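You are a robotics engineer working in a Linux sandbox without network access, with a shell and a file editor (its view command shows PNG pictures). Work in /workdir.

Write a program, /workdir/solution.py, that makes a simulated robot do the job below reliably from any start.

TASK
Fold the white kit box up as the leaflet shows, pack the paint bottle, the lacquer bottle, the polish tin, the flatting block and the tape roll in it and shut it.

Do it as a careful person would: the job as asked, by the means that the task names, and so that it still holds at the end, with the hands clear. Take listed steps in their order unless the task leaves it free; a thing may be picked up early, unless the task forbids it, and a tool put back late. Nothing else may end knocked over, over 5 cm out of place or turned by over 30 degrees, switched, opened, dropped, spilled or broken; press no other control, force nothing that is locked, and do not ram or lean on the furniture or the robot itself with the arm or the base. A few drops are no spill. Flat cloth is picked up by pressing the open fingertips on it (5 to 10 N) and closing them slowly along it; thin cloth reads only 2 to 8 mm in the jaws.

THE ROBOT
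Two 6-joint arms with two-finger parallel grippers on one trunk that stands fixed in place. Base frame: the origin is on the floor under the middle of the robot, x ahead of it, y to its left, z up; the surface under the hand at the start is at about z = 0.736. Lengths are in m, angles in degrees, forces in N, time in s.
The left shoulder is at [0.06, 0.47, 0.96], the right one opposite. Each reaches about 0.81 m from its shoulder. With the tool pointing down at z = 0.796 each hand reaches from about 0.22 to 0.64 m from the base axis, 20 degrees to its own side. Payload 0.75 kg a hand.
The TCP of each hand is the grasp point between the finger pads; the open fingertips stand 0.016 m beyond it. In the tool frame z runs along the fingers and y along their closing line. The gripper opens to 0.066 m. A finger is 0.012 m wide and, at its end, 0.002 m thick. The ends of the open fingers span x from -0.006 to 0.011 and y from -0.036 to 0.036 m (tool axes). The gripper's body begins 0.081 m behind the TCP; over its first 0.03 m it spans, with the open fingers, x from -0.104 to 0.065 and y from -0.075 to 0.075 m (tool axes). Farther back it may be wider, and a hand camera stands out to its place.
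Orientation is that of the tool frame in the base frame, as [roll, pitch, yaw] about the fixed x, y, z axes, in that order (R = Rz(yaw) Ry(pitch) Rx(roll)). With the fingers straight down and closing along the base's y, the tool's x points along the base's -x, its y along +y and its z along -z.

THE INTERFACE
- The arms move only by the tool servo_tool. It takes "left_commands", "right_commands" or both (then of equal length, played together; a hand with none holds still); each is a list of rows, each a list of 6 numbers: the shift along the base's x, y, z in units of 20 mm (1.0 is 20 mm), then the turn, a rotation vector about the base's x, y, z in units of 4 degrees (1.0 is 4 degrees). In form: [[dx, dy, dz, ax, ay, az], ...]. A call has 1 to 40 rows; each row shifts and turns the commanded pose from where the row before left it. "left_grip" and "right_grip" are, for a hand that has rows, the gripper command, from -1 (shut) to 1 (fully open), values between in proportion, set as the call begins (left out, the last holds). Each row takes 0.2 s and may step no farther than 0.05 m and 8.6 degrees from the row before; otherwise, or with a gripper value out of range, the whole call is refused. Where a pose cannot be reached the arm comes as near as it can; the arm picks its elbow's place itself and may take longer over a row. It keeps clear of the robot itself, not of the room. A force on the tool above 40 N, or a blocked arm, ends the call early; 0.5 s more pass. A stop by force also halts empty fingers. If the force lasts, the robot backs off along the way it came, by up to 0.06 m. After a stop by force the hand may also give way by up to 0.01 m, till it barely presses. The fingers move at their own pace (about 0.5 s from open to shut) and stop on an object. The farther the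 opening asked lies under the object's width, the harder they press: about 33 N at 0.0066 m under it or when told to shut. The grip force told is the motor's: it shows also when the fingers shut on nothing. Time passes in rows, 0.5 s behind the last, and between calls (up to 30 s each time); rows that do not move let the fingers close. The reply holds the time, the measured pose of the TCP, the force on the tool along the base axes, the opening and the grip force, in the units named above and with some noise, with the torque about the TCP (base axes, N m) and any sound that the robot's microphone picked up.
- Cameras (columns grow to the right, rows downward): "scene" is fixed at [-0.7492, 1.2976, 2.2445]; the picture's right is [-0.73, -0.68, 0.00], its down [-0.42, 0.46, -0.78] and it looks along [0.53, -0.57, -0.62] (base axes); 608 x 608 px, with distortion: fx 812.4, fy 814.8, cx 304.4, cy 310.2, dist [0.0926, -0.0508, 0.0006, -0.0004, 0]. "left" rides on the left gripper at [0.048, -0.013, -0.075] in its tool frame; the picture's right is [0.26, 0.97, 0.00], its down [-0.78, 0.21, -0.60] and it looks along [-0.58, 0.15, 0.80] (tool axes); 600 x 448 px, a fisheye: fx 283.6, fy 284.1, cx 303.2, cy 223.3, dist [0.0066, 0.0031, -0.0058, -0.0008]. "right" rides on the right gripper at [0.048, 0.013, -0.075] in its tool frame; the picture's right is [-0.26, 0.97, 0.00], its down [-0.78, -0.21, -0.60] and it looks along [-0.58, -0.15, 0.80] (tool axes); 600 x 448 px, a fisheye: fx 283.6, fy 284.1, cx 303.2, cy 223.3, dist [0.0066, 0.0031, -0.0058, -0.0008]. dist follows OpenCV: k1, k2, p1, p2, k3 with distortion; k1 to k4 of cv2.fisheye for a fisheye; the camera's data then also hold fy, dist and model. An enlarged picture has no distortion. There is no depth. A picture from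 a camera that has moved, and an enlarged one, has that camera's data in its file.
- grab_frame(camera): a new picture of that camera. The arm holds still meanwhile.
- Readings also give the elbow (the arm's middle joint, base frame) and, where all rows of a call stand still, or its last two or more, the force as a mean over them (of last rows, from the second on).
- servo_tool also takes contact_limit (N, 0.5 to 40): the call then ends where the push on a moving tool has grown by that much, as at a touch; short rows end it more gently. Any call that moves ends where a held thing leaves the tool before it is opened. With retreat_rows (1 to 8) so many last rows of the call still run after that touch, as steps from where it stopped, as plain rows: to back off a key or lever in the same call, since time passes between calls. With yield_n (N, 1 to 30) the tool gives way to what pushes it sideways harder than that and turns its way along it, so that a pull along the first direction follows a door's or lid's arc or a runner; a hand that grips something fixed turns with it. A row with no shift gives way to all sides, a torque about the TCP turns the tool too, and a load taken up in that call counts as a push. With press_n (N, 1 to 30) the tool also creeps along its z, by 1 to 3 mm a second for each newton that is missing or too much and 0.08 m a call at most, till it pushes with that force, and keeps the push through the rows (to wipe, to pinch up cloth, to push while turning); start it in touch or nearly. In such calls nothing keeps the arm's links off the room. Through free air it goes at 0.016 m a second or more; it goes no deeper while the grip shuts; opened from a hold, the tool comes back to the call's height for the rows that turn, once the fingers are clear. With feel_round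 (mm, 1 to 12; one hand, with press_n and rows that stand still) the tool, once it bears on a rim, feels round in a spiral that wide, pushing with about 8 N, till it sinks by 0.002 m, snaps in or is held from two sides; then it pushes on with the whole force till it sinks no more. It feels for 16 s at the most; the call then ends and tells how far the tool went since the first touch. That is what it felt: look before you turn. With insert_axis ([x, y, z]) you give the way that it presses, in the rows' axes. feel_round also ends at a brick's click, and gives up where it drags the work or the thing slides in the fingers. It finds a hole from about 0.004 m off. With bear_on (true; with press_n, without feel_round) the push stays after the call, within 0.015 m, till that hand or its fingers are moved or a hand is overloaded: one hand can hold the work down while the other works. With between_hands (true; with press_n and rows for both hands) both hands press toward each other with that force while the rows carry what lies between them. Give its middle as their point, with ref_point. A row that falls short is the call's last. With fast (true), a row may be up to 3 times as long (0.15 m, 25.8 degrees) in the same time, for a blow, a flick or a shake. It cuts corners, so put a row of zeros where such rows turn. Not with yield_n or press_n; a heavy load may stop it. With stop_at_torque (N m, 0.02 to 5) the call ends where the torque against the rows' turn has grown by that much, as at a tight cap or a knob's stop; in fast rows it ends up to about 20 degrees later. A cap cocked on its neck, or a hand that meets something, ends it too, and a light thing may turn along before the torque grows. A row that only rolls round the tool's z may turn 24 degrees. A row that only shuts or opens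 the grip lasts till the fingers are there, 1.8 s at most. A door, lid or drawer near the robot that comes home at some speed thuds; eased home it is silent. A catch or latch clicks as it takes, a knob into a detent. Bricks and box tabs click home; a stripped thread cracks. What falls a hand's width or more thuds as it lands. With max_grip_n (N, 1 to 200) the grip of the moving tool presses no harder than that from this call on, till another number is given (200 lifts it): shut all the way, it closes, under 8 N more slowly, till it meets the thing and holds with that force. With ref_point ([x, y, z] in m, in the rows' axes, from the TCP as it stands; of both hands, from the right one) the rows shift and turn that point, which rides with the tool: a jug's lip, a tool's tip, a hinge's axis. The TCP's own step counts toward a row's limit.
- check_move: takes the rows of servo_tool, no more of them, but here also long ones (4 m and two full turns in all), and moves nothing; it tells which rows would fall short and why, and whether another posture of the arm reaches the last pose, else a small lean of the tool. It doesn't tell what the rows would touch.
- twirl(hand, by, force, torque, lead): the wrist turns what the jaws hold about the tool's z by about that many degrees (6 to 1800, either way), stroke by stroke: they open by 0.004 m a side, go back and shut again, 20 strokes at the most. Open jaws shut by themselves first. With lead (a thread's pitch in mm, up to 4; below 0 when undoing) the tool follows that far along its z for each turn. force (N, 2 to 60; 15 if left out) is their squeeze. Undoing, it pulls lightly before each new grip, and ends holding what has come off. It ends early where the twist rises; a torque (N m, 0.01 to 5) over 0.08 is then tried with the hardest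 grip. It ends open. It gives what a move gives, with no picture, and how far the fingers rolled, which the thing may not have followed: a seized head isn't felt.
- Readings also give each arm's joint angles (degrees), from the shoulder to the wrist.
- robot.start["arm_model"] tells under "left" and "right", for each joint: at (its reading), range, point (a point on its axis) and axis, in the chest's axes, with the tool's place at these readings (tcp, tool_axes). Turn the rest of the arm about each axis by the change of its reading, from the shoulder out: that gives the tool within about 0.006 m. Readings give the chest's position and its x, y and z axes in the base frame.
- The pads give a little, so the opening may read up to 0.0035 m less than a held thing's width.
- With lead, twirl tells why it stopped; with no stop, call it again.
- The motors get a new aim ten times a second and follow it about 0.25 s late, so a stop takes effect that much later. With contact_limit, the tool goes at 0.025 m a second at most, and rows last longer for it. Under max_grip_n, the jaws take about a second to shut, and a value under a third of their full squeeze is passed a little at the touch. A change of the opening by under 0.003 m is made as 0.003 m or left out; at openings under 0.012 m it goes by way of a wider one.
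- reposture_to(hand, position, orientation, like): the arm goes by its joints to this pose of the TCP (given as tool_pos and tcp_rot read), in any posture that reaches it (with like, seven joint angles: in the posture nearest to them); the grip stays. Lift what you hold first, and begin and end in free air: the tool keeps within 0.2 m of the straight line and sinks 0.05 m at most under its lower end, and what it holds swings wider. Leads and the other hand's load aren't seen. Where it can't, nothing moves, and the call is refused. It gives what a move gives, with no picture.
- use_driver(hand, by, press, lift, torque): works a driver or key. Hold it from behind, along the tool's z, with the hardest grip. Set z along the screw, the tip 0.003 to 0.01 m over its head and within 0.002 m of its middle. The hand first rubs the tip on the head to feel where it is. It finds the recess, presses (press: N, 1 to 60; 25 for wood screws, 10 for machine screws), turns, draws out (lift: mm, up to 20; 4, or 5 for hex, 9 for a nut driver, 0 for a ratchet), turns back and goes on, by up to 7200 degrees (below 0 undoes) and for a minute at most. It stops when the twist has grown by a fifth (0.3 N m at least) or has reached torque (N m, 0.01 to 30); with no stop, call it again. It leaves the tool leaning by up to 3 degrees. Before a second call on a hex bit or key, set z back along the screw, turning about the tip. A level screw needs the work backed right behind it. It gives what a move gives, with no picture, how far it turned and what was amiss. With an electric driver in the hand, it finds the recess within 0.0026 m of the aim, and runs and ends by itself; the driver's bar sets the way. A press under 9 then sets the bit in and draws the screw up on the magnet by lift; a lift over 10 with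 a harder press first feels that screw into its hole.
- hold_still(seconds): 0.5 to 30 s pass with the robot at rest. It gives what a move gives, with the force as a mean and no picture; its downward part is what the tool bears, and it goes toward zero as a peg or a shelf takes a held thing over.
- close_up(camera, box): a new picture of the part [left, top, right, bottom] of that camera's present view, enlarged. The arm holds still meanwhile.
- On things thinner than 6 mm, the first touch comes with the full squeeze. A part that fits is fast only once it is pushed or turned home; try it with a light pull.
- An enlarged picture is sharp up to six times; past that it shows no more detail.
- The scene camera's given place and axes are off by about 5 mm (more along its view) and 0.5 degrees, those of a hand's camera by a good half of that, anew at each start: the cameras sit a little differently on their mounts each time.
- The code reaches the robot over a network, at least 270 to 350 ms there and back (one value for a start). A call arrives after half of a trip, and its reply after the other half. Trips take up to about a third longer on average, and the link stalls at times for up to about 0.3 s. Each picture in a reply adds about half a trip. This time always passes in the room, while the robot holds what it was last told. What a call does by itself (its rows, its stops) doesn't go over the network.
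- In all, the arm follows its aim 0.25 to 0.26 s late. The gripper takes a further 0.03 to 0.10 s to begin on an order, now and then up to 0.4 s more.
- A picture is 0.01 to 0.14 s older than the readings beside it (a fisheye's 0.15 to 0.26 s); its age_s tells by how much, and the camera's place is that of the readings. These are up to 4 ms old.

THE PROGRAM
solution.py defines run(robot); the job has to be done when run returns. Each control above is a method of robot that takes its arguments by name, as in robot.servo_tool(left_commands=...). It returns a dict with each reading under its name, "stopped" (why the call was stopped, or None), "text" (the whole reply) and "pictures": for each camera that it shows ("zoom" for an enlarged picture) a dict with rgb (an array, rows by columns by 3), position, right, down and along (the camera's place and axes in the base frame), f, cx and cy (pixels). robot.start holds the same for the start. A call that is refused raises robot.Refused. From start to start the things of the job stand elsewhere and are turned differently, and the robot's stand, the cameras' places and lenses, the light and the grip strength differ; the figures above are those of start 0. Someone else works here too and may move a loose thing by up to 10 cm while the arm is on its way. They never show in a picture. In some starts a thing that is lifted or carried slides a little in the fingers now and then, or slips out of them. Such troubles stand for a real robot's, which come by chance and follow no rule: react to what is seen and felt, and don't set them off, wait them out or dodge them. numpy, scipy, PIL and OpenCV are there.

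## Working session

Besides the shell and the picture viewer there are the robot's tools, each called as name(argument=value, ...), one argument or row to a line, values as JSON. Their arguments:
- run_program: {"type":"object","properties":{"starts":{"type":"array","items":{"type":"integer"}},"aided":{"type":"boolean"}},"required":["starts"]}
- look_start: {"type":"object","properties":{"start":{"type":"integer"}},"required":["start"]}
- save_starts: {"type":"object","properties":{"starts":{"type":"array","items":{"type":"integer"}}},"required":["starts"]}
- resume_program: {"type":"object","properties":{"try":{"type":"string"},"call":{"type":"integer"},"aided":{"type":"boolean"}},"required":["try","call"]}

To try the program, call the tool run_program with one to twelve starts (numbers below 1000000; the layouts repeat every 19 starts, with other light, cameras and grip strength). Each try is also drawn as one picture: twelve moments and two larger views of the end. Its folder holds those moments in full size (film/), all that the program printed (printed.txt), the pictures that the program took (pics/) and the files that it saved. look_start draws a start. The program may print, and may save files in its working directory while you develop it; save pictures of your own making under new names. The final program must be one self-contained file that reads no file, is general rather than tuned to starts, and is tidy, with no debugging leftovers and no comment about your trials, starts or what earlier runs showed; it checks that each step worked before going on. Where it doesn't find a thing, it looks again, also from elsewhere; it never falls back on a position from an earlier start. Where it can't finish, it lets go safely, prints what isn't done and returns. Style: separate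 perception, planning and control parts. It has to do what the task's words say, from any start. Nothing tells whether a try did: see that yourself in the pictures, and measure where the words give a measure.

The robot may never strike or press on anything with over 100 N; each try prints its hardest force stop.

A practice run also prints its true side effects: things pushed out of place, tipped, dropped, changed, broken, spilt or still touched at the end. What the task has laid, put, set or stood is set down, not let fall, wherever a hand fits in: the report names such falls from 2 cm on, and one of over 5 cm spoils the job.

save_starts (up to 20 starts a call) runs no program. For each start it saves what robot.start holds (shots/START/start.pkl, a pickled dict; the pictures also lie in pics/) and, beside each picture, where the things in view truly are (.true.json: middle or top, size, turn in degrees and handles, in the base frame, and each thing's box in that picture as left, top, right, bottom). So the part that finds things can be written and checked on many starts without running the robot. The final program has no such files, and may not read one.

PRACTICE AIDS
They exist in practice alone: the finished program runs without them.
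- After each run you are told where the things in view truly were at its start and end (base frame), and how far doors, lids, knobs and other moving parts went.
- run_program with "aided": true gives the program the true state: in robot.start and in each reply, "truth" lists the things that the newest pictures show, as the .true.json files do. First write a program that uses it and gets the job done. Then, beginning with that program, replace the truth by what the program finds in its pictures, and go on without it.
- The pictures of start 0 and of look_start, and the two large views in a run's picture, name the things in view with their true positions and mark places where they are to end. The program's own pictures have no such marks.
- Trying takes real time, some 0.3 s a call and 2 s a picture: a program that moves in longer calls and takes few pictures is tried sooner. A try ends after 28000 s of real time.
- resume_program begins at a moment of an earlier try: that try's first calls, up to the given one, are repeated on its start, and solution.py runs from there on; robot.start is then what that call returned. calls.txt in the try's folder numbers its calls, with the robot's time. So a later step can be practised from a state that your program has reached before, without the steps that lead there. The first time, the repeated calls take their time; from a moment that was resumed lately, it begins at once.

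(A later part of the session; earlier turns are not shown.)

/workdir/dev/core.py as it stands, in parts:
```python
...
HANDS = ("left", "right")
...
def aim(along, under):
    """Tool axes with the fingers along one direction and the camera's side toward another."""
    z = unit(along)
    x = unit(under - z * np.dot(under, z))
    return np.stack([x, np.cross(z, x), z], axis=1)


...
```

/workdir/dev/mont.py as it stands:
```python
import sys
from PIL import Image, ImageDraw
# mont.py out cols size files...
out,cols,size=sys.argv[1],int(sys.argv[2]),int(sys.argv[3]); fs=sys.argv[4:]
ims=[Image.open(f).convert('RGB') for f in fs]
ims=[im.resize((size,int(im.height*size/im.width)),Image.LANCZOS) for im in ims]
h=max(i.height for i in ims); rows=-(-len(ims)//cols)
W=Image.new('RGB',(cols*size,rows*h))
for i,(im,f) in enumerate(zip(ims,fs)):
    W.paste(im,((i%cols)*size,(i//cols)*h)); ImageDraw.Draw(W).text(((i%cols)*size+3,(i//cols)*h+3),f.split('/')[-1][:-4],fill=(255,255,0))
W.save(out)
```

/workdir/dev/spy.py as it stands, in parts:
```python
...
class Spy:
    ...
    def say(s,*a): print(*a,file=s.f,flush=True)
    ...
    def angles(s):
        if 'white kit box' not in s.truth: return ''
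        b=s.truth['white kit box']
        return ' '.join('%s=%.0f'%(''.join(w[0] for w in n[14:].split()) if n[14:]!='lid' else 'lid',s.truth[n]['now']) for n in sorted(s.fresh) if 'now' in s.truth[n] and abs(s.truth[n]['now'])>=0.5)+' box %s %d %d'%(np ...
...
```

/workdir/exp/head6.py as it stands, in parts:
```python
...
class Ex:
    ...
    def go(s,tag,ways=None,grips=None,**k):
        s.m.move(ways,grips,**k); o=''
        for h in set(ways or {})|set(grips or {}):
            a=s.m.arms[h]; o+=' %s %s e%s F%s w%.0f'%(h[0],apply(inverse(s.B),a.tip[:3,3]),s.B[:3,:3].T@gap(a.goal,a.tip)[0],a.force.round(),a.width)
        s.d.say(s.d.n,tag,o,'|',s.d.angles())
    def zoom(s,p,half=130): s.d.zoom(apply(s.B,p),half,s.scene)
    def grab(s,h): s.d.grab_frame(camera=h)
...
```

```bash
cd /workdir && cat src/b2_see.py src/c_control.py dev/spy.py exp/head6.py dev/build.sh dev/show.sh && tail -60 exp/e1.py
```

```text
# ============================================================== perception

class View:
    """A picture and the model of the camera that took it."""

    def __init__(self, picture):
        self.rgb = np.asarray(picture["rgb"], np.float32)
        u, _, vt = np.linalg.svd(np.stack([picture[k] for k in ("right", "down", "along")], axis=1))
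        self.place = pose(np.array(picture["position"]) * 1000, u @ vt)
        self.focal = np.array([picture["f"], picture.get("fy", picture["f"])])
        self.middle = np.array([picture["cx"], picture["cy"]])
        self.model = picture.get("model")
        self.dist = np.array(picture.get("dist", np.zeros(5)), float)

    def project(self, points, place=None):
        p = apply(inverse(self.place if place is None else place), points)
        k = self.dist
        if self.model == "fisheye":
            r = np.linalg.norm(p[..., :2], axis=-1, keepdims=True) + 1e-9
            t = np.arctan2(r, p[..., 2:])
            t2 = np.minimum(t * t, 1.7)
            flat = p[..., :2] / r * t * (1 + t2 * (k[0] + t2 * (k[1] + t2 * (k[2] + t2 * k[3]))))
        else:
            flat = p[..., :2] / np.maximum(p[..., 2:], 1e-3)
            x, y = flat[..., 0], flat[..., 1]
            r2 = np.minimum(x * x + y * y, 1.0)
            skew = np.stack([2 * k[2] * x * y + k[3] * (r2 + 2 * x * x), k[2] * (r2 + 2 * y * y) + 2 * k[3] * x * y], -1)
            flat = flat * (1 + r2 * (k[0] + r2 * (k[1] + r2 * k[4])))[..., None] + skew
        return flat * self.focal + self.middle

    def rays(self, pixels):
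        """Unit directions of these pixels in the base frame."""
        matrix = np.array([[self.focal[0], 0, self.middle[0]], [0, self.focal[1], self.middle[1]], [0, 0, 1]])
        undistort = cv2.fisheye.undistortPoints if self.model == "fisheye" else cv2.undistortPoints
        flat = undistort(np.asarray(pixels, float).reshape(-1, 1, 2), matrix, self.dist)[:, 0]
        return unit(np.c_[flat, np.ones(len(flat))]) @ self.place[:3, :3].T

    def shows(self, pixels, margin=2):
        rows, columns = self.rgb.shape[:2]
        ok = np.all((pixels > margin) & (pixels < (columns - 1 - margin, rows - 1 - margin)), axis=-1)
        if self.model == "fisheye":
            ok &= np.linalg.norm(pixels - self.middle, axis=-1) < 300 - margin
        return ok

    def sample(self, pixels, image=None):
        grid = np.asarray(pixels, np.float32)
        return cv2.remap(self.rgb if image is None else image, grid[..., 0], grid[..., 1], cv2.INTER_LINEAR)


# ============================================================== control

FULL_OPEN = 66.0
GIVE = np.radians([0.3, 0.48, 0.25, 0, 0, 0])  # a joint's lag for each N m of its motor
LAG_RISING = np.radians([0.1, 0.95, 0.38, 0.1, 0.1, 0.1])  # how far a joint trails its aim
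LAG_FALLING = np.radians([0.1, 1.5, 0.42, 0.1, 0.1, 0.1])


class Arm:
    """What is known of one arm: readings, the last command, and how both differ from the truth."""

    def __init__(self, name, reply):
        self.name = name
        self.read(reply)
        self.command = forward(name, self.q - sag(name, self.q))
        self.lead = np.zeros(6)
        self.planned = self.q.copy()
        self.correction = lambda q: np.eye(4)
        self.goal = self.reading.copy()
        self.loaded = False

    def read(self, reply):
        get = lambda key: np.array(reply[f"{self.name}_{key}"], float)
        axes = Rotation.from_euler("xyz", get("tcp_rot"), degrees=True).as_matrix()
        self.reading = pose(get("tool_pos") * 1000, axes) @ TIP
        self.q = joints_for(self.name, self.reading)
        self.force = get("mean force" if f"{self.name}_mean force" in reply else "ft_force")
        self.width = float(get("width")) * 1000

    @property
    def tip(self):
        return self.reading @ self.correction(self.q)

    def solve(self, tip):
        """The joint readings at which the tip truly has this pose."""
        q = joints_for(self.name, tip)
        for _ in range(2):
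            q = joints_for(self.name, tip @ inverse(self.correction(q)))
        return q

    def learn_drift(self):
        """In free air, the motors' torque tells where their aim really lies."""
        _, points, axes = chain(self.name, self.q)
        lag = -GIVE * (np.cross(axes, points[4] - points) @ self.force) / 1000
        self.lead[1:3] = lag[1:3]
        self.command = blend(self.command, forward(self.name, self.q + self.lead - sag(self.name, self.q)), 0.3)
        self.planned = self.q.copy()

    def command_for(self, tip):
        """The pose to command so that the tip, held back by friction, arrives at this one."""
        q = self.solve(tip)
        step = q - self.planned
        share = np.clip(np.abs(step) / np.radians(0.1), 0, 1)
        self.lead += share * (np.where(step > 0, LAG_RISING, -LAG_FALLING) - self.lead)
        self.planned = q
        margin = np.radians(0.5)
        return forward(self.name, np.clip(q + self.lead - sag(self.name, q), JOINT_LOW + margin, JOINT_HIGH - margin))


class Stopped(Exception):
    """A move was cut short by the robot."""


class Mover:
    """Turns tip poses into servo rows."""

    def __init__(self, robot):
        self.robot = robot
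        self.arms = {h: Arm(h, robot.start) for h in HANDS}
        self.heard = []

    def move(self, ways=None, grips=None, speed=120.0, rest=1, **options):
        """Lead each hand through its tip poses, in step with the other one."""
        ways = {h: w if isinstance(w, list) else [w] for h, w in (ways or {}).items()}
        grips = grips or {}
        hands = [h for h in HANDS if h in ways or h in grips]
        rows = []
        for k in range(max(map(len, ways.values()), default=0)):
            legs = {h: (self.arms[h].goal, w[k]) for h, w in ways.items() if k < len(w)}
            gaps = [gap(*leg) for leg in legs.values()]
            count = int(max(max(np.linalg.norm(s) / (speed * 0.2), np.degrees(np.linalg.norm(r)) / 6.5)
                            for s, r in gaps)) + 1
            for i in range(1, count + 1):
                rows += self.rows_to({h: self.arms[h].command_for(blend(*leg, i / count)) for h, leg in legs.items()})
            for h, leg in legs.items():
                self.arms[h].goal = leg[1]
        rows += [{}] * rest
        for h, width in grips.items():
            options[f"{h}_grip"] = float(np.clip(2 * width / FULL_OPEN - 1, -1, 1))
        for k in range(0, len(rows), 40):
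            commands = {f"{h}_commands": [row.get(h, [0.0] * 6) for row in rows[k:k + 40]] for h in hands}
            reply = self.robot.servo_tool(**commands, **options)
            self.take(reply)
            if reply["stopped"]:
                for h in hands:
                    self.restart(h)
                raise Stopped(reply["stopped"])
        for h in ways:
            if not self.arms[h].loaded:
                self.arms[h].learn_drift()

    def rows_to(self, commands):
        to_tcp = inverse(TIP)
        gaps = {h: gap(self.arms[h].command @ to_tcp, c @ to_tcp) for h, c in commands.items()}
        count = int(max(max(np.linalg.norm(s) / 49, np.degrees(np.linalg.norm(r)) / 8.5) for s, r in gaps.values())) + 1
        for h, c in commands.items():
            self.arms[h].command = c
        return [{h: (np.r_[s / 20, np.degrees(r) / 4] / count).tolist() for h, (s, r) in gaps.items()}] * count

    def take(self, reply):
        for arm in self.arms.values():
            arm.read(reply)

    def restart(self, hand):
        """After a stop, the robot takes its commands from where it stands."""
        arm = self.arms[hand]
        arm.command, arm.goal, arm.planned = arm.reading.copy(), arm.tip, arm.q.copy()

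    def settle(self, hand, tolerance=1.5, tries=3):
        arm = self.arms[hand]
        for _ in range(tries):
            if np.linalg.norm(gap(arm.tip, arm.goal)[0]) < tolerance:
                break
            self.move({hand: arm.goal})
import pickle, numpy as np, time
class Spy:
    """wraps the robot: logs every call"""
    def __init__(s,robot):
        s._r=robot; s.start=robot.start; s.Refused=robot.Refused; s.log=[]; s.truth={}; s.last=robot.start; s.f=open('log.txt','w'); s.n=0; s.t0=time.time()
        s._note('start',{},robot.start)
    def say(s,*a): print(*a,file=s.f,flush=True)
    def _note(s,name,kw,r):
        if 'left_tool_pos' in r: s.last=r
        s.fresh=[t['name'] for t in r.get('truth',[])]
        for t in r.get('truth',[]): s.truth[t['name']]=t
        s.log.append(dict(call=name,kw=kw,reply={k:v for k,v in r.items() if k!='pictures'},last={k:v for k,v in s.last.items() if k not in('pictures','truth','text')},pics=r.get('pictures')))
        extra=[l for l in r['text'].split('\n') if not l.startswith(('left_','right_','left j','right j','chest','time'))]
        if name in('servo_tool','hold_still') and (extra or r['stopped']): s.say('   #',s.n,r['stopped'],extra)
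    def __getattr__(s,name):
        def call(**kw):
            r=getattr(s._r,name)(**kw); s.n+=1; s._note(name,kw,r); return r
        return call
    def save(s): pickle.dump(s.log,open('log.pkl','wb'))
    def angles(s):
        if 'white kit box' not in s.truth: return ''
        b=s.truth['white kit box']
        return ' '.join('%s=%.0f'%(''.join(w[0] for w in n[14:].split()) if n[14:]!='lid' else 'lid',s.truth[n]['now']) for n in sorted(s.fresh) if 'now' in s.truth[n] and abs(s.truth[n]['now'])>=0.5)+' box %s %d %d'%(np.round(np.array(b['centre'])*1000).astype(int).tolist(),b['yaw'],b['tilt'])
    def zoom(s,p,half,c):
        q=np.array(p)/1e3-c['position']; z=q@c['along']
        x=q@c['right']/z*c['f']+c['cx']; y=q@c['down']/z*c['f']+c['cy']; h=min(300,half/1e3/z*c['f'])
        x=np.clip(x,h,607-h); y=np.clip(y,h,607-h)
        return s.close_up(camera='scene',box=[int(x-h),int(y-h),int(x+h),int(y+h)])
CAL6={'left':([-1.69,0.62,-0.44,3.85,-0.82,0.75],[5.77,-0.47,-7.55,-0.38,0.23,0.77]),'right':([1.07,0.2,-0.12,-2.92,-0.56,0.14],[-1.11,1.85,1.91,-0.31,0.07,0.04])}
from spy import CAL6
import pickle,os
np.set_printoptions(precision=1,suppress=True,linewidth=200)
class Ex:
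    def __init__(s,robot):
        s.d=d=Spy(robot); s.m=m=Mover(d)
        s.scene=pickle.load(open('/workdir/shots/6/start.pkl','rb'))['pictures']['scene']
        for h in HANDS:
            o=np.radians(CAL6[h][0]); o[5]*=2
            m.arms[h].correction=lambda q,h=h,o=o: inverse(forward(h,q))@forward(h,q+o)
            m.arms[h].goal=m.arms[h].tip
        s.setbox()
    def setbox(s):
        b=s.d.truth['white kit box']; s.B=pose(np.r_[np.array(b['centre'][:2])*1e3,741.8],turn(Z,b['yaw']))
    def W(s,p,R,off=(0,0,0)): return s.B@pose(p,R)@pose(-np.array(off))
    def go(s,tag,ways=None,grips=None,**k):
        s.m.move(ways,grips,**k); o=''
        for h in set(ways or {})|set(grips or {}):
            a=s.m.arms[h]; o+=' %s %s e%s F%s w%.0f'%(h[0],apply(inverse(s.B),a.tip[:3,3]),s.B[:3,:3].T@gap(a.goal,a.tip)[0],a.force.round(),a.width)
        s.d.say(s.d.n,tag,o,'|',s.d.angles())
    def zoom(s,p,half=130): s.d.zoom(apply(s.B,p),half,s.scene)
    def grab(s,h): s.d.grab_frame(camera=h)
def run(robot):
    e=Ex(robot)
    try: main(e)
    finally: e.d.save()
#!/bin/bash
# build.sh experiment.py : parts + experiment -> solution.py ; also dev/core.py
cd /workdir; cat src/[a-y]*.py > dev/core.py
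(cat dev/core.py; echo; echo "import sys; sys.path.insert(0,'/workdir/dev')"; echo "from spy import Spy"; cat $1) > solution.py
python3 -m py_compile solution.py
#!/bin/bash
# show.sh [cols size] : log and pictures of the newest run
R=$(ls -d /workdir/runs/* | tail -1); cut -c1-220 $R/log.txt
python3 /workdir/dev/mont.py /tmp/m.png ${1:-3} ${2:-500} $(ls $R/pics/*.png | grep -v /000_)
from spy import CAL6
import pickle,os
np.set_printoptions(precision=1,suppress=True,linewidth=200)
class Ex:
    def __init__(s,robot):
        s.d=d=Spy(robot); s.m=m=Mover(d)
        s.scene=pickle.load(open('/workdir/shots/6/start.pkl','rb'))['pictures']['scene']
        for h in HANDS:
            o=np.radians(CAL6[h][0]); o[5]*=2
            m.arms[h].correction=lambda q,h=h,o=o: inverse(forward(h,q))@forward(h,q+o)
            m.arms[h].goal=m.arms[h].tip
        s.setbox()
    def setbox(s):
        b=s.d.truth['white kit box']; s.B=pose(np.r_[np.array(b['centre'][:2])*1e3,741.8],turn(Z,b['yaw']))
    def W(s,p,R,off=(0,0,0)): return s.B@pose(p,R)@pose(-np.array(off))
    def go(s,tag,ways=None,grips=None,**k):
        s.m.move(ways,grips,**k); o=''
        for h in set(ways or {})|set(grips or {}):
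            a=s.m.arms[h]; o+=' %s %s e%s F%s w%.0f'%(h[0],apply(inverse(s.B),a.tip[:3,3]),s.B[:3,:3].T@gap(a.goal,a.tip)[0],a.force.round(),a.width)
        s.d.say(s.d.n,tag,o,'|',s.d.angles())
    def zoom(s,p,half=130): s.d.zoom(apply(s.B,p),half,s.scene)
    def grab(s,h): s.d.grab_frame(camera=h)
def run(robot):
    e=Ex(robot)
    try: main(e)
    finally: e.d.save()
def main(e):
    W=e.W; L,R='left','right'; A=e.m.arms
    e.zoom([100,-20,0])
    RL=aim([0.3,-0.65,-0.7],-Z)
    RR=turn(Y,6)@aim([0,0.5,-1],-Y); s=np.sign(RR[0,1])
    P=lambda u,z,v=-45: W([u,v,z],RR,(6,s*20,0))
    e.go('up',{L:W([40,-5,60],RL),R:P(160,100)},{L:0,R:40})
    e.go('d',{L:W([40,-5,8],RL),R:P(160,10)})
    A[L].loaded=A[R].loaded=True
    e.go('press',{L:W([40,-5,-35],RL),R:P(160,-6)},speed=50)
    e.go('in',{R:P(148,-6)},speed=30); e.grab(R)
    e.go('in',{R:P(138,-6)},speed=30)
    for a in (5,10,20,30,40,50,60):
        e.go('lift%d'%a,{R:P(96.5+42*np.cos(np.radians(a)),42*np.sin(np.radians(a)))},speed=30)
    e.grab(L); e.grab(R)
    for u in (150,110,140,98,130,85,120,70,110): e.go('fold',{R:P(u,30)},speed=40)
    e.grab(L); e.grab(R)
    for i in range(3): e.d.hold_still(seconds=5); e.d.say(e.d.angles())
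```

View /workdir/start0/pics/000_scene.png

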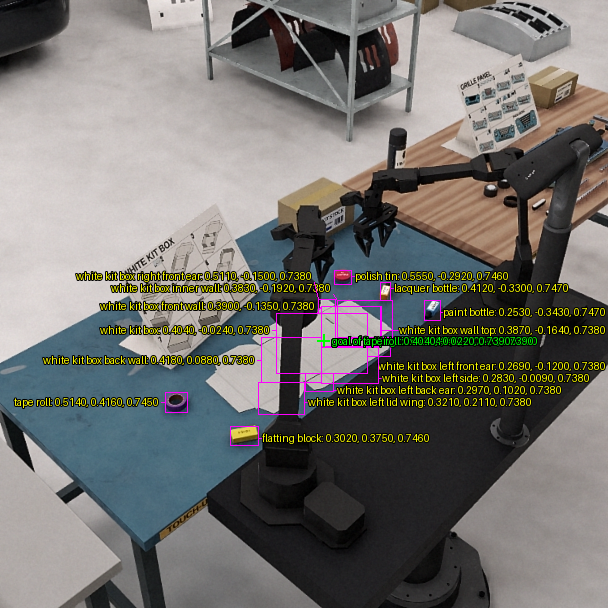

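```bash
cd /workdir && ls runs runs/009_start6 runs/009_start6/pics runs/002*/pics && dev/show.sh 3 500
```

```text
runs:
002_start4
003_start4
004_start6
005_start15
005_start6
006_start4
007_start4
008_start12
008_start6
009_start6

runs/002_start4/pics:
000_left.json
000_left.png
000_right.json
000_right.png
000_scene.json
000_scene.png
001_zoom.json
001_zoom.png
002_zoom.json
002_zoom.png
003_zoom.json
003_zoom.png
004_zoom.json
004_zoom.png

runs/009_start6:
calls.txt
film
film.png
log.pkl
log.txt
pics
printed.txt
solution.py

runs/009_start6/pics:
000_left.json
000_left.png
000_right.json
000_right.png
000_scene.json
000_scene.png
001_zoom.json
001_zoom.png
007_right.json
007_right.png
018_left.json
018_left.png
019_right.json
019_right.png
033_left.json
033_left.png
034_right.json
034_right.png
2 up  r [139.  -39.4 104.4] e[-1.4  0.2 -0.4] F[-21. -10.  -1.] w40 l [38.3 -5.1 58.4] e[-1.7 -0.1 -1.6] F[-9.  8.  7.] w0 |  box [390, -50, 742] 0 0
3 d  r [138.1 -41.7  11.8] e[-2.3 -2.  -3. ] F[-3. -2.  4.] w40 l [40.4 -5.1  9.4] e[ 0.4 -0.1  1.4] F[-6.  8.  8.] w0 |  box [390, -50, 742] 0 0
4 press  r [141.8 -39.5   3.4] e[1.4 0.1 4.6] F[-22. -15.  12.] w39 l [ 51.2 -19.9   5. ] e[ 11.2 -14.9  40. ] F[-4.  6. 21.] w0 |  box [390, -50, 742] 0 0
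5 in  r [134.  -40.8   3.5] e[ 5.6 -1.1  4.7] F[22. 10. -3.] w40 |  box [390, -50, 742] 0 0
7 in  r [126.1 -41.9   3.6] e[ 7.7 -2.2  4.9] F[25. 11. -5.] w41 |  box [389, -50, 742] 0 0
8 lift5  r [124.7 -42.6   6.6] e[ 5.9 -3.  -1.8] F[18.  8. -8.] w41 | rs=3 box [388, -50, 742] -1 0
9 lift10  r [124.6 -42.8   8.7] e[ 6.3 -3.2 -3.3] F[ 23.  11. -10.] w41 | rs=6 box [388, -50, 742] -1 0
10 lift20  r [116.6 -42.   15.2] e[ 0.2 -2.4 -3.9] F[14.  8. -6.] w40 |  box [387, -50, 742] -1 0
11 lift30  r [114.4 -40.2  21.2] e[ 1.1 -0.6 -4.6] F[18. 10. -7.] w40 |  box [387, -50, 742] -1 0
12 lift40  r [109.6 -39.7  27.2] e[ 0.5 -0.  -4.5] F[17. 10. -7.] w40 |  box [387, -50, 742] -1 0
13 lift50  r [102.7 -39.2  32.6] e[-1.2  0.5 -4.3] F[15.  9. -6.] w40 |  box [387, -50, 742] -1 0
14 lift60  r [ 97.5 -40.2  37.9] e[-0.4 -0.5 -3.3] F[19. 10. -7.] w40 |  box [387, -50, 742] -1 0
17 fold  r [130.2 -38.8  33.7] e[-0.2  0.8 -1.1] F[-18. -10.   2.] w40 |  box [387, -50, 742] -1 0
18 fold  r [ 89.8 -41.   30.7] e[-0.6 -1.4 -4.1] F[17. 10. -6.] w40 |  box [387, -50, 742] -1 0
19 fold  r [119.9 -39.6  34.1] e[-0.5 -0.  -0.6] F[-18. -10.   2.] w40 |  box [387, -50, 742] -1 0
20 fold  r [ 78.4 -41.4  30.5] e[ 0.  -1.8 -4.3] F[16. 10. -6.] w40 |  box [387, -50, 742] -1 0
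21 fold  r [110.  -38.9  33.6] e[-0.4  0.8 -1.2] F[-19. -10.   2.] w40 |  box [387, -50, 742] -1 0
22 fold  r [ 65.7 -41.   31.1] e[ 0.3 -1.3 -3.7] F[15. 10. -5.] w40 |  box [387, -50, 742] -1 0
23 fold  r [100.  -39.7  32.4] e[-0.4 -0.1 -2.3] F[-17. -10.   3.] w40 |  box [387, -50, 742] -1 0
24 fold  r [ 50.3 -42.1  31. ] e[-0.1 -2.5 -3.7] F[15.  9. -6.] w40 |  box [387, -50, 742] -1 0
25 fold  r [ 90.7 -39.8  32.2] e[ 0.3 -0.1 -2.6] F[-16.  -8.   3.] w40 |  box [387, -50, 742] -1 0
 box [387, -50, 742] -1 0
 box [387, -50, 742] -1 0
 box [387, -50, 742] -1 0
```

View /tmp/m.png

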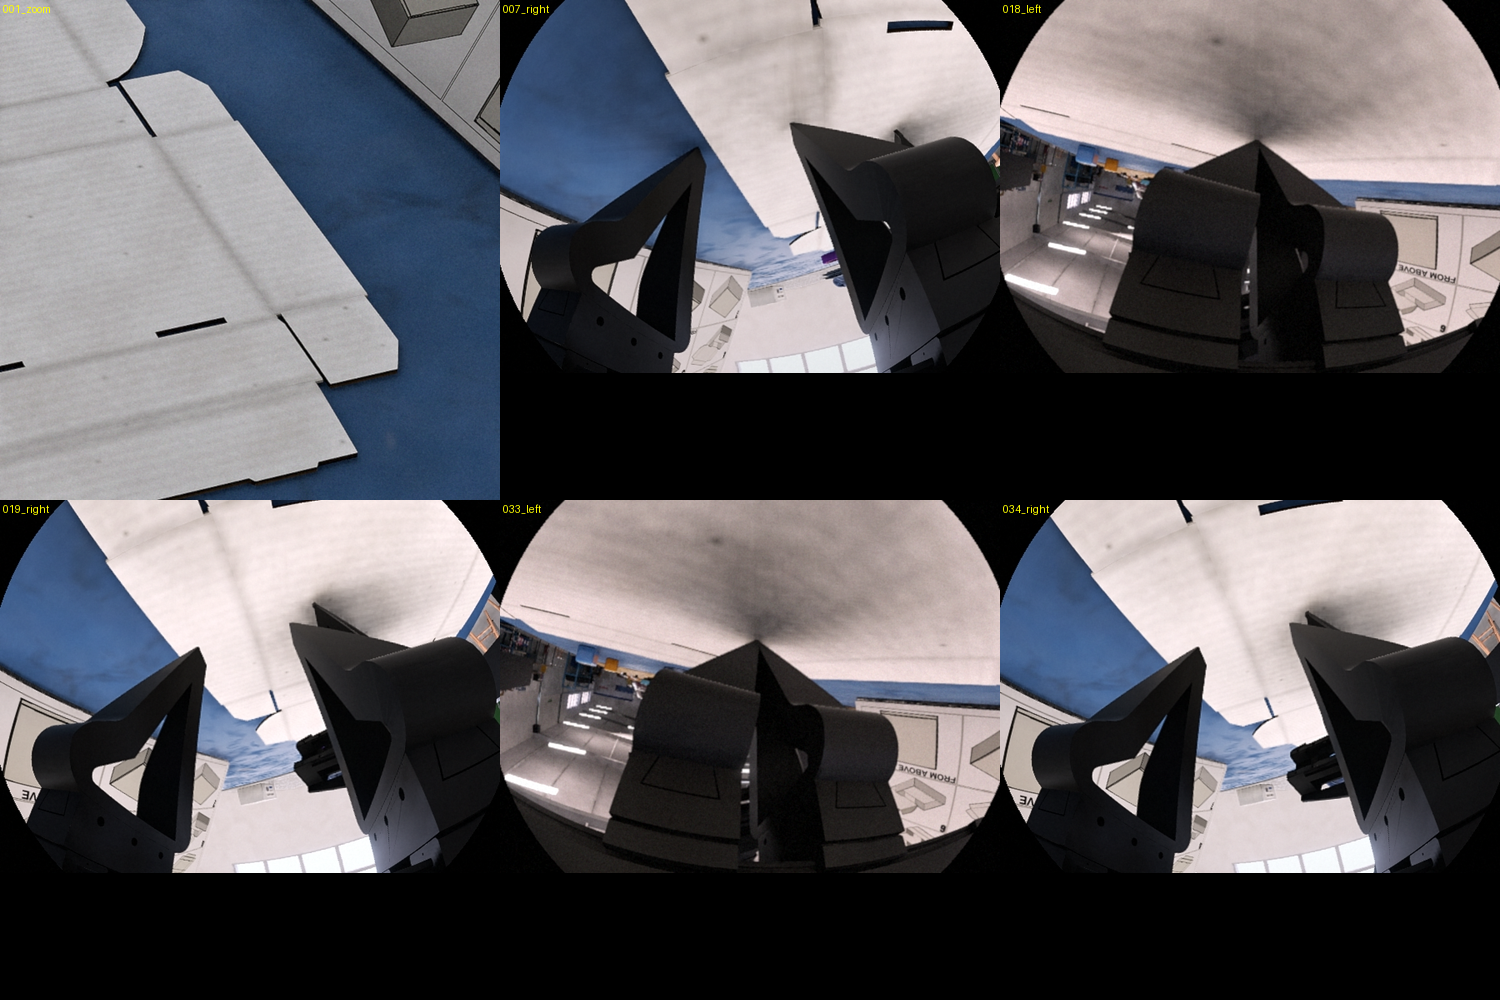

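```bash
cd /workdir && python3 dev/mont.py /tmp/m.png 2 700 runs/002_start4/pics/00[1-4]_zoom.png; cat runs/009_start6/printed.txt | head -30; cat shots/6/pics/000_scene.true.json | head -c 2500
```

```text
{"time_s": 0.0, "things": [{"name": "white kit box", "centre": [0.39, -0.05, 0.742], "size": [0.193, 0.173, 0.003], "yaw": 0.0, "tilt": 0, "foot_top_z": [0.74, 0.743], "box": [236, 283, 379, 365]}, {"name": "paint bottle", "centre": [0.35, -0.336, 0.751], "size": [0.076, 0.024, 0.022], "yaw": -85.0, "tilt": 0, "foot_top_z": [0.74, 0.762], "box": [327, 413, 363, 458]}, {"name": "white kit box inside", "top": [0.39, -0.049, 0.743], "size": [0.166, 0.136], "yaw": 0.0}, {"name": "lacquer bottle", "centre": [0.384, -0.455, 0.751], "size": [0.076, 0.024, 0.022], "yaw": -91.0, "tilt": 0, "foot_top_z": [0.74, 0.762], "box": [385, 465, 422, 518]}, {"name": "polish tin", "centre": [0.49, -0.34, 0.75], "size": [0.051, 0.051, 0.02], "yaw": 131.0, "tilt": 0, "foot_top_z": [0.74, 0.76], "box": [420, 399, 456, 433]}, {"name": "flatting block", "centre": [0.283, 0.336, 0.75], "size": [0.064, 0.032, 0.02], "yaw": -37.0, "tilt": 0, "foot_top_z": [0.74, 0.76], "box": [173, 209, 209, 230]}, {"name": "tape roll", "centre": [0.444, 0.369, 0.749], "size": [0.054, 0.054, 0.018], "yaw": 100.0, "tilt": 0, "foot_top_z": [0.74, 0.758], "box": [249, 190, 275, 210]}, {"name": "white kit box back wall", "centre": [0.39, 0.062, 0.742], "moves": "turns", "axis": [1.0, 0.0, 0.0], "pivot": [0.39, 0.036, 0.742], "now": -0.0, "shut_open": [90.0, 0.0], "box": [228, 268, 339, 303]}, {"name": "white kit box left back ear", "centre": [0.268, 0.062, 0.742], "handles": [[0.279, 0.083, 0.742]], "moves": "turns", "axis": [1.0, 0.0, 0.0], "pivot": [0.268, 0.033, 0.742], "now": 0.0, "shut_open": [90.0, 0.0], "box":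 [204, 287, 235, 309]}, {"name": "white kit box lid", "centre": [0.39, 0.169, 0.742], "moves": "turns", "axis": [1.0, 0.0, 0.0], "pivot": [0.39, 0.087, 0.742], "now": 0.0, "shut_open": [90.0, 0.0], "box": [208, 226, 327, 287]}, {"name": "white kit box left lid wing", "centre": [0.279, 0.172, 0.742], "handles": [[0.263, 0.184, 0.742]], "moves": "turns", "axis": [0.0, 1.0, 0.0], "pivot": [0.298, 0.169, 0.742], "now": 0.0, "shut_open": [90.0, 0.0], "box": [189, 243, 230, 287]}, {"name": "white kit box left side", "centre": [0.268, -0.05, 0.742], "moves": "turns", "axis": [0.0, 1.0, 0.0], "pivot": [0.294, -0.05, 0.742], "now": 0.0, "shut_open": [90.0, 0.0], "box": [208, 305, 265, 370]}, {"name": "white kit box right back ear", "centre": [0.512, 0.061, 0.742], "handles": [[0.508, 0.083, 0.742]], "moves": "turns", "axis": [1.0, 0.0, 0.0], "pivot": [0.513, 0.033, 0.742], "now": 0.0, "shut_open": [90
```

View /tmp/m.png

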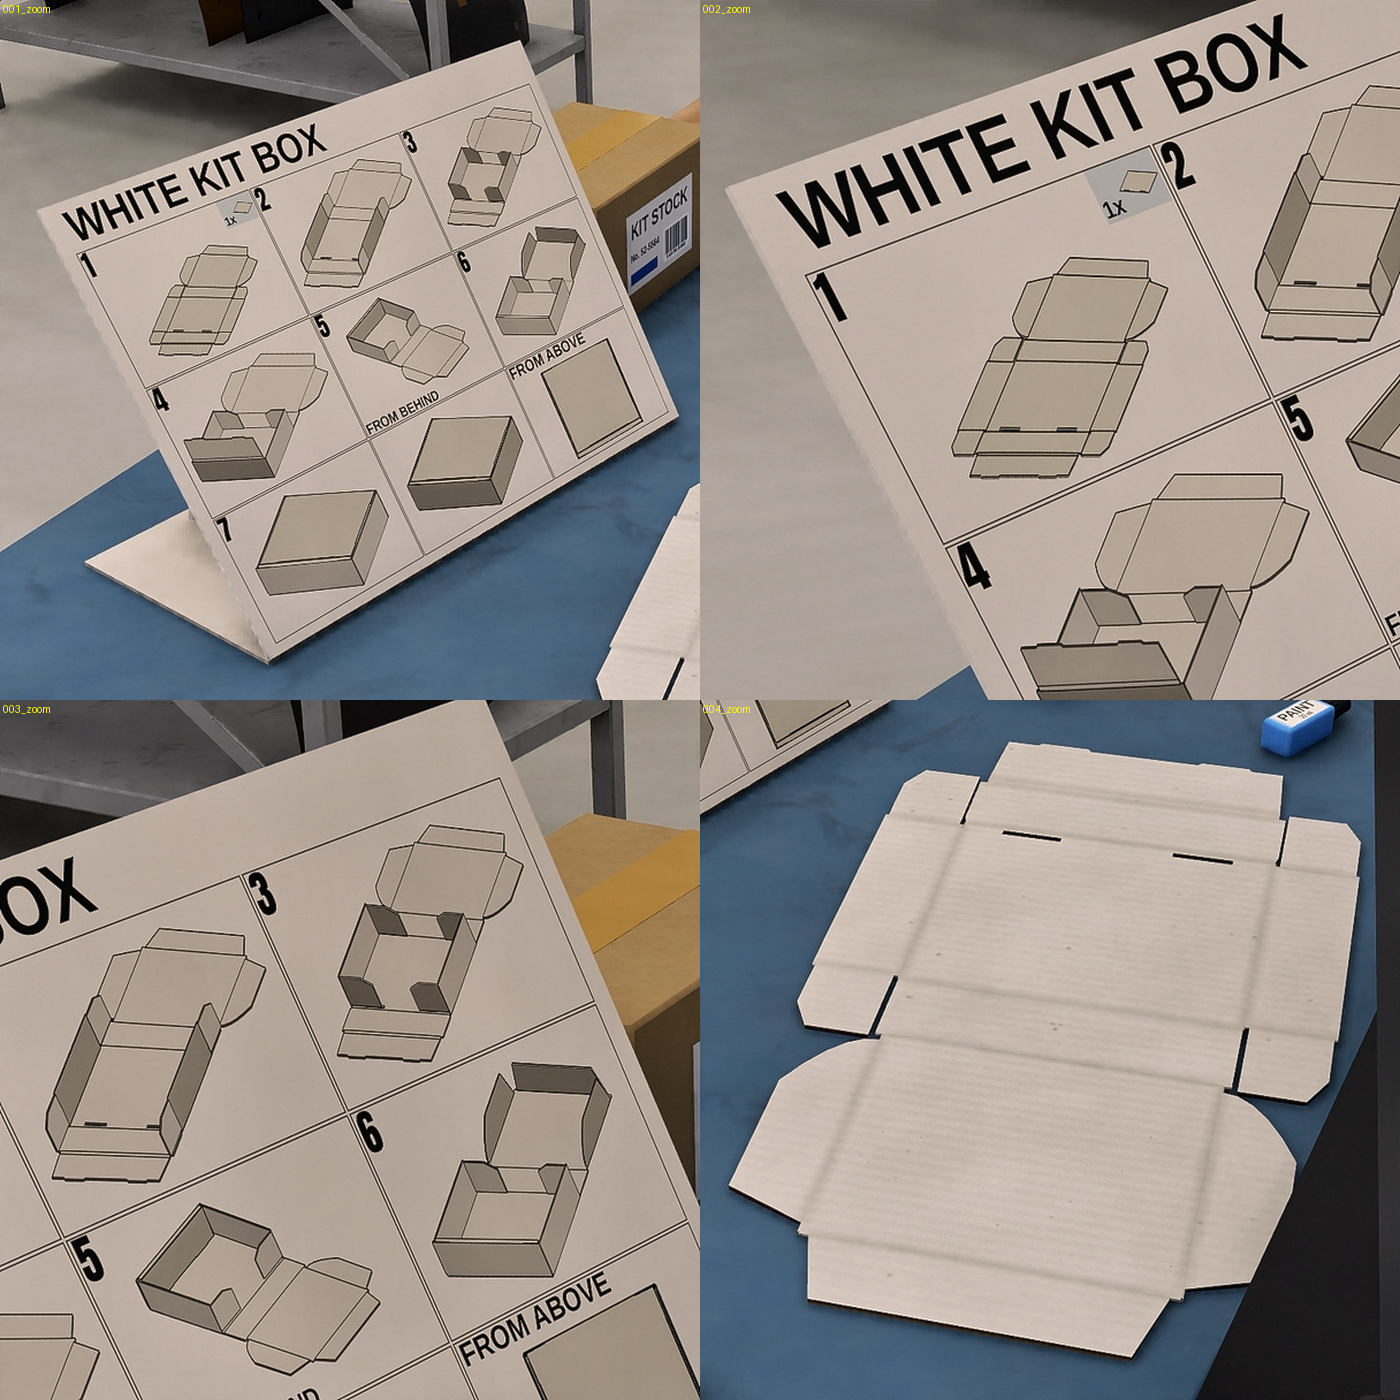

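```bash
cd /workdir && cat exp/head6.py - > exp/e2.py <<'EOF'
def main(e):
    W=e.W; L,R='left','right'; A=e.m.arms
    e.zoom([0,-20,0],200)
    RL=aim([0,-0.3,-1],Y)
    RR=aim([0,0.5,-1],-Y)
    def P(u,z,v=-10): return {L:W([-u-2,v,z],RL,(6,0,0)),R:W([u+2,v,z],RR,(6,0,0))}
    def seq(l): return {h:[p[h] for p in l] for h in HANDS}
    e.go('up',P(165,100),{L:0,R:0})
    e.go('d',P(160,10))
    A[L].loaded=A[R].loaded=True
    e.go('press',P(160,-8),speed=50)
    e.go('in',P(146,-8),speed=30); e.grab(R); e.grab(L); e.zoom([0,-20,0],200)
    e.go('in',P(130,-8),speed=30)
    arc=lambda a,r: P(96.5+r*np.cos(np.radians(a)),r*np.sin(np.radians(a))+4)
    e.go('lift10',seq([arc(10,33)]),speed=30)
    e.go('lift25',seq([arc(25,33)]),speed=30)
    e.go('lift45',seq([arc(45,33)]),speed=30)
    e.grab(L); e.grab(R); e.zoom([0,-20,0],200)
    for u in (120,150,108,145,98,140,85,130,70,130): e.go('fold',P(u,26),speed=40)
    e.grab(L); e.grab(R); e.zoom([0,-20,0],200)
    for i in range(3): e.d.hold_still(seconds=5); e.d.say(e.d.angles())
EOF
dev/build.sh exp/e2.py
```

```text
(no output)
```

run_program(
  starts=[6],
  aided=true,
)

```text
start 6: the program ran to its end; ended at 60 s after 31 calls; force stops 0; side effects: none; picture: runs/010_start6/film.png
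truly, at the start (base frame, m): white kit box middle [0.39, -0.05, 0.742], turned 0.0 degrees; paint bottle middle [0.35, -0.336, 0.751], turned -85.0 degrees; white kit box inside top [0.39, -0.049, 0.743], turned 0.0 degrees; lacquer bottle middle [0.384, -0.455, 0.751], turned -91.0 degrees; polish tin middle [0.49, -0.34, 0.75], turned 131.0 degrees; flatting block middle [0.283, 0.336, 0.75], turned -37.0 degrees; tape roll middle [0.444, 0.369, 0.749], turned 100.0 degrees; white kit box back wall middle [0.39, 0.062, 0.742], turned to -0.0 degrees (shut 90.0, open 0.0); white kit box left back ear middle [0.268, 0.062, 0.742], turned to 0.0 degrees (shut 90.0, open 0.0); white kit box lid middle [0.39, 0.169, 0.742], turned to 0.0 degrees (shut 90.0, open 0.0); white kit box left lid wing middle [0.279, 0.172, 0.742], turned to 0.0 degrees (shut 90.0, open 0.0); white kit box left side middle [0.268, -0.05, 0.742], turned to 0.0 degrees (shut 90.0, open 0.0); white kit box right back ear middle [0.512, 0.061, 0.742], turned to 0.0 degrees (shut 90.0, open 0.0); white kit box right lid wing middle [0.502, 0.172, 0.742], turned to 0.0 degrees (shut 90.0, open 0.0); white kit box left front ear middle [0.268, -0.163, 0.742], turned to -0.0 degrees (shut 90.0, open 0.0); white kit box right side middle [0.512, -0.05, 0.742], turned to 0.0 degrees (shut 90.0, open 0.0)
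truly, at the end (base frame, m): white kit box middle [0.373, -0.046, 0.742], turned -1.0 degrees; paint bottle middle [0.35, -0.336, 0.751], turned -85.0 degrees; white kit box inside top [0.373, -0.045, 0.743], turned -1.0 degrees; lacquer bottle middle [0.384, -0.455, 0.751], turned -91.0 degrees; polish tin middle [0.49, -0.34, 0.75], turned 131.0 degrees; flatting block middle [0.283, 0.336, 0.75], turned -37.0 degrees; tape roll middle [0.444, 0.369, 0.749], turned 100.0 degrees; white kit box right side middle [0.496, -0.049, 0.742], turned to -0.0 degrees (shut 90.0, open 0.0); white kit box left side middle [0.251, -0.044, 0.742], turned to -0.0 degrees (shut 90.0, open 0.0); white kit box left front ear middle [0.249, -0.157, 0.742], turned to 0.0 degrees (shut 90.0, open 0.0); white kit box right front ear middle [0.493, -0.161, 0.742], turned to 0.0 degrees (shut 90.0, open 0.0); white kit box right back ear middle [0.497, 0.063, 0.742], turned to 0.0 degrees (shut 90.0, open 0.0); white kit box left back ear middle [0.253, 0.068, 0.742], turned to 0.0 degrees (shut 90.0, open 0.0); white kit box front wall middle [0.371, -0.159, 0.742], turned to 0.0 degrees (shut 90.0, open 0.0); white kit box wall top middle [0.371, -0.188, 0.742], turned to 0.0 degrees (shut 90.0, open 0.0); white kit box back wall middle [0.375, 0.066, 0.742], turned to -0.0 degrees (shut 90.0, open 0.0)
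truly, parts that move: white kit box back wall turns from 90 (shut) to 0 (open) degrees: -0 at the start, -0 to -0 on the way, -0 at the end; white kit box left back ear turns from 90 (shut) to 0 (open) degrees: 0 at the start, 0 to 0 on the way, 0 at the end; white kit box lid turns from 90 (shut) to 0 (open) degrees: 0 at the start, 0 to 0 on the way, 0 at the end; white kit box left lid wing turns from 90 (shut) to 0 (open) degrees: 0 at the start, 0 to 0 on the way, 0 at the end; white kit box left side turns from 90 (shut) to 0 (open) degrees: 0 at the start, 0 to 0 on the way, -0 at the end; white kit box right back ear turns from 90 (shut) to 0 (open) degrees: 0 at the start, 0 to 0 on the way, 0 at the end; white kit box right lid wing turns from 90 (shut) to 0 (open) degrees: 0 at the start, 0 to 0 on the way, 0 at the end; white kit box left front ear turns from 90 (shut) to 0 (open) degrees: -0 at the start, -0 to -0 on the way, 0 at the end
```

```bash
cd /workdir && dev/show.sh 4 400
```

```text
2 up  r [165.8  -3.9 102.7] e[-1.2  0.7  0.1] F[-16.  -9.  -0.] w0 l [-167.2  -15.7  100.8] e[-0.2  0.  -0.9] F[-6. 14.  2.] w0 |  box [390, -50, 742] 0 0
3 d  r [161.2  -5.9  12.5] e[-0.8 -1.3 -0.2] F[5. 2. 4.] w0 l [-163.1  -14.9   10.7] e[-1.1  0.8 -1. ] F[ 1. -0.  4.] w0 |  box [390, -50, 742] 0 0
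   # 4 None ["left hand out of reach, approached as far as the arm can: row 2 (row 2: the arm would meet the robot's body; short by 0.007 m and 0.0 degrees)"]
4 press  r [162.8  -4.3   1.5] e[0.8 0.3 6.8] F[-14. -12.  11.] w0 l [-162.6  -19.2    9.7] e[-0.6 -3.4 15.9] F[-5. 17. 12.] w0 |  box [390, -50, 742] 0 0
5 in  r [154.4  -7.2   1.9] e[ 6.4 -2.6  7.2] F[24. 13. -3.] w0 l [-156.5  -23.1    9.7] e[-8.5 -7.4 16. ] F[-10.  11.  10.] w0 |  box [390, -50, 742] 0 0
9 in  r [139.6  -6.2   1.9] e[ 7.6 -1.6  7.2] F[22. 13. -4.] w0 l [-134.9  -18.8    3.5] e[-2.9 -3.1  9.8] F[-8. 15.  5.] w0 |  box [381, -48, 742] 0 0
10 lift10  r [131.6  -5.3   8. ] e[ 0.6 -0.6 -4.4] F[19. 12. -8.] w0 l [-131.1  -17.3   15.5] e[-0.1 -1.6  4. ] F[-1.  1. -7.] w0 |  box [373, -46, 742] -1 0
11 lift25  r [128.4  -3.8  16. ] e[ 0.   0.9 -4.6] F[18. 12. -8.] w0 l [-129.2  -17.    24.6] e[-0.8 -1.3  5. ] F[ 0. -2. -8.] w0 |  box [373, -46, 742] -1 0
12 lift45  r [121.6  -5.5  26. ] e[-0.2 -0.8 -4. ] F[21. 11. -6.] w0 l [-121.5  -17.2   35.3] e[ 0.3 -1.5  6.3] F[-0.  0. -7.] w0 |  box [373, -46, 742] -1 0
16 fold  r [122.2  -4.6  26.3] e[ 0.2  0.  -2.3] F[-17. -12.   2.] w0 l [-120.3  -18.7   35.2] e[ 1.7 -3.   7.5] F[-2.  2.  2.] w0 |  box [373, -46, 742] -1 0
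17 fold  r [152.1  -3.5  28.2] e[ 0.1  1.1 -0.5] F[-21. -13.   3.] w0 l [-150.7  -15.4   32.3] e[1.3 0.3 4.6] F[  8. -16.  -5.] w0 |  box [373, -46, 742] -1 0
18 fold  r [109.7  -5.7  24.7] e[-0.3 -1.1 -4. ] F[19. 13. -6.] w0 l [-109.6  -16.6   34.6] e[ 0.4 -0.8  6.9] F[-8. 15.  2.] w0 |  box [373, -46, 742] -1 0
19 fold  r [147.2  -3.7  28.3] e[ 0.2  0.9 -0.4] F[-21. -13.   3.] w0 l [-146.1  -16.4   32.8] e[ 0.9 -0.6  5.1] F[  7. -18.  -6.] w0 |  box [373, -46, 742] -1 0
20 fold  r [100.1  -5.1  24.9] e[ 0.1 -0.5 -3.8] F[18. 13. -8.] w0 l [-99.  -16.3  35. ] e[ 1.  -0.5  7.3] F[-7. 14.  2.] w0 |  box [373, -46, 742] -1 0
21 fold  r [141.6  -4.1  28.9] e[-0.4  0.6  0.3] F[-21. -12.   3.] w0 l [-140.8  -15.1   34.1] e[1.2 0.6 6.3] F[  8. -16.  -6.] w0 |  box [373, -46, 742] -1 0
22 fold  r [87.3 -5.8 26.2] e[ 0.3 -1.2 -2.5] F[17. 12. -7.] w0 l [-85.8 -15.2  35.2] e[1.2 0.6 7.5] F[-10.  16.   3.] w0 |  box [373, -46, 742] -1 0
23 fold  r [132.2  -4.6  28.8] e[0.2 0.1 0.1] F[-18. -12.   3.] w0 l [-130.6  -14.7   32.4] e[1.4 1.  4.7] F[  9. -16.  -6.] w0 |  box [373, -46, 742] -1 0
24 fold  r [71.9 -6.1 25.5] e[-0.1 -1.5 -3.2] F[16. 12. -6.] w0 l [-71.  -16.1  35.1] e[ 1.  -0.4  7.4] F[-9. 16.  2.] w0 |  box [373, -46, 742] -1 0
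25 fold  r [131.6  -4.2  28.7] e[-0.4  0.4 -0. ] F[-18. -12.   3.] w0 l [-130.7  -13.9   32.2] e[1.3 1.9 4.4] F[  8. -17.  -5.] w0 |  box [373, -46, 742] -1 0
 box [373, -46, 742] -1 0
 box [373, -46, 742] -1 0
 box [373, -46, 742] -1 0
```

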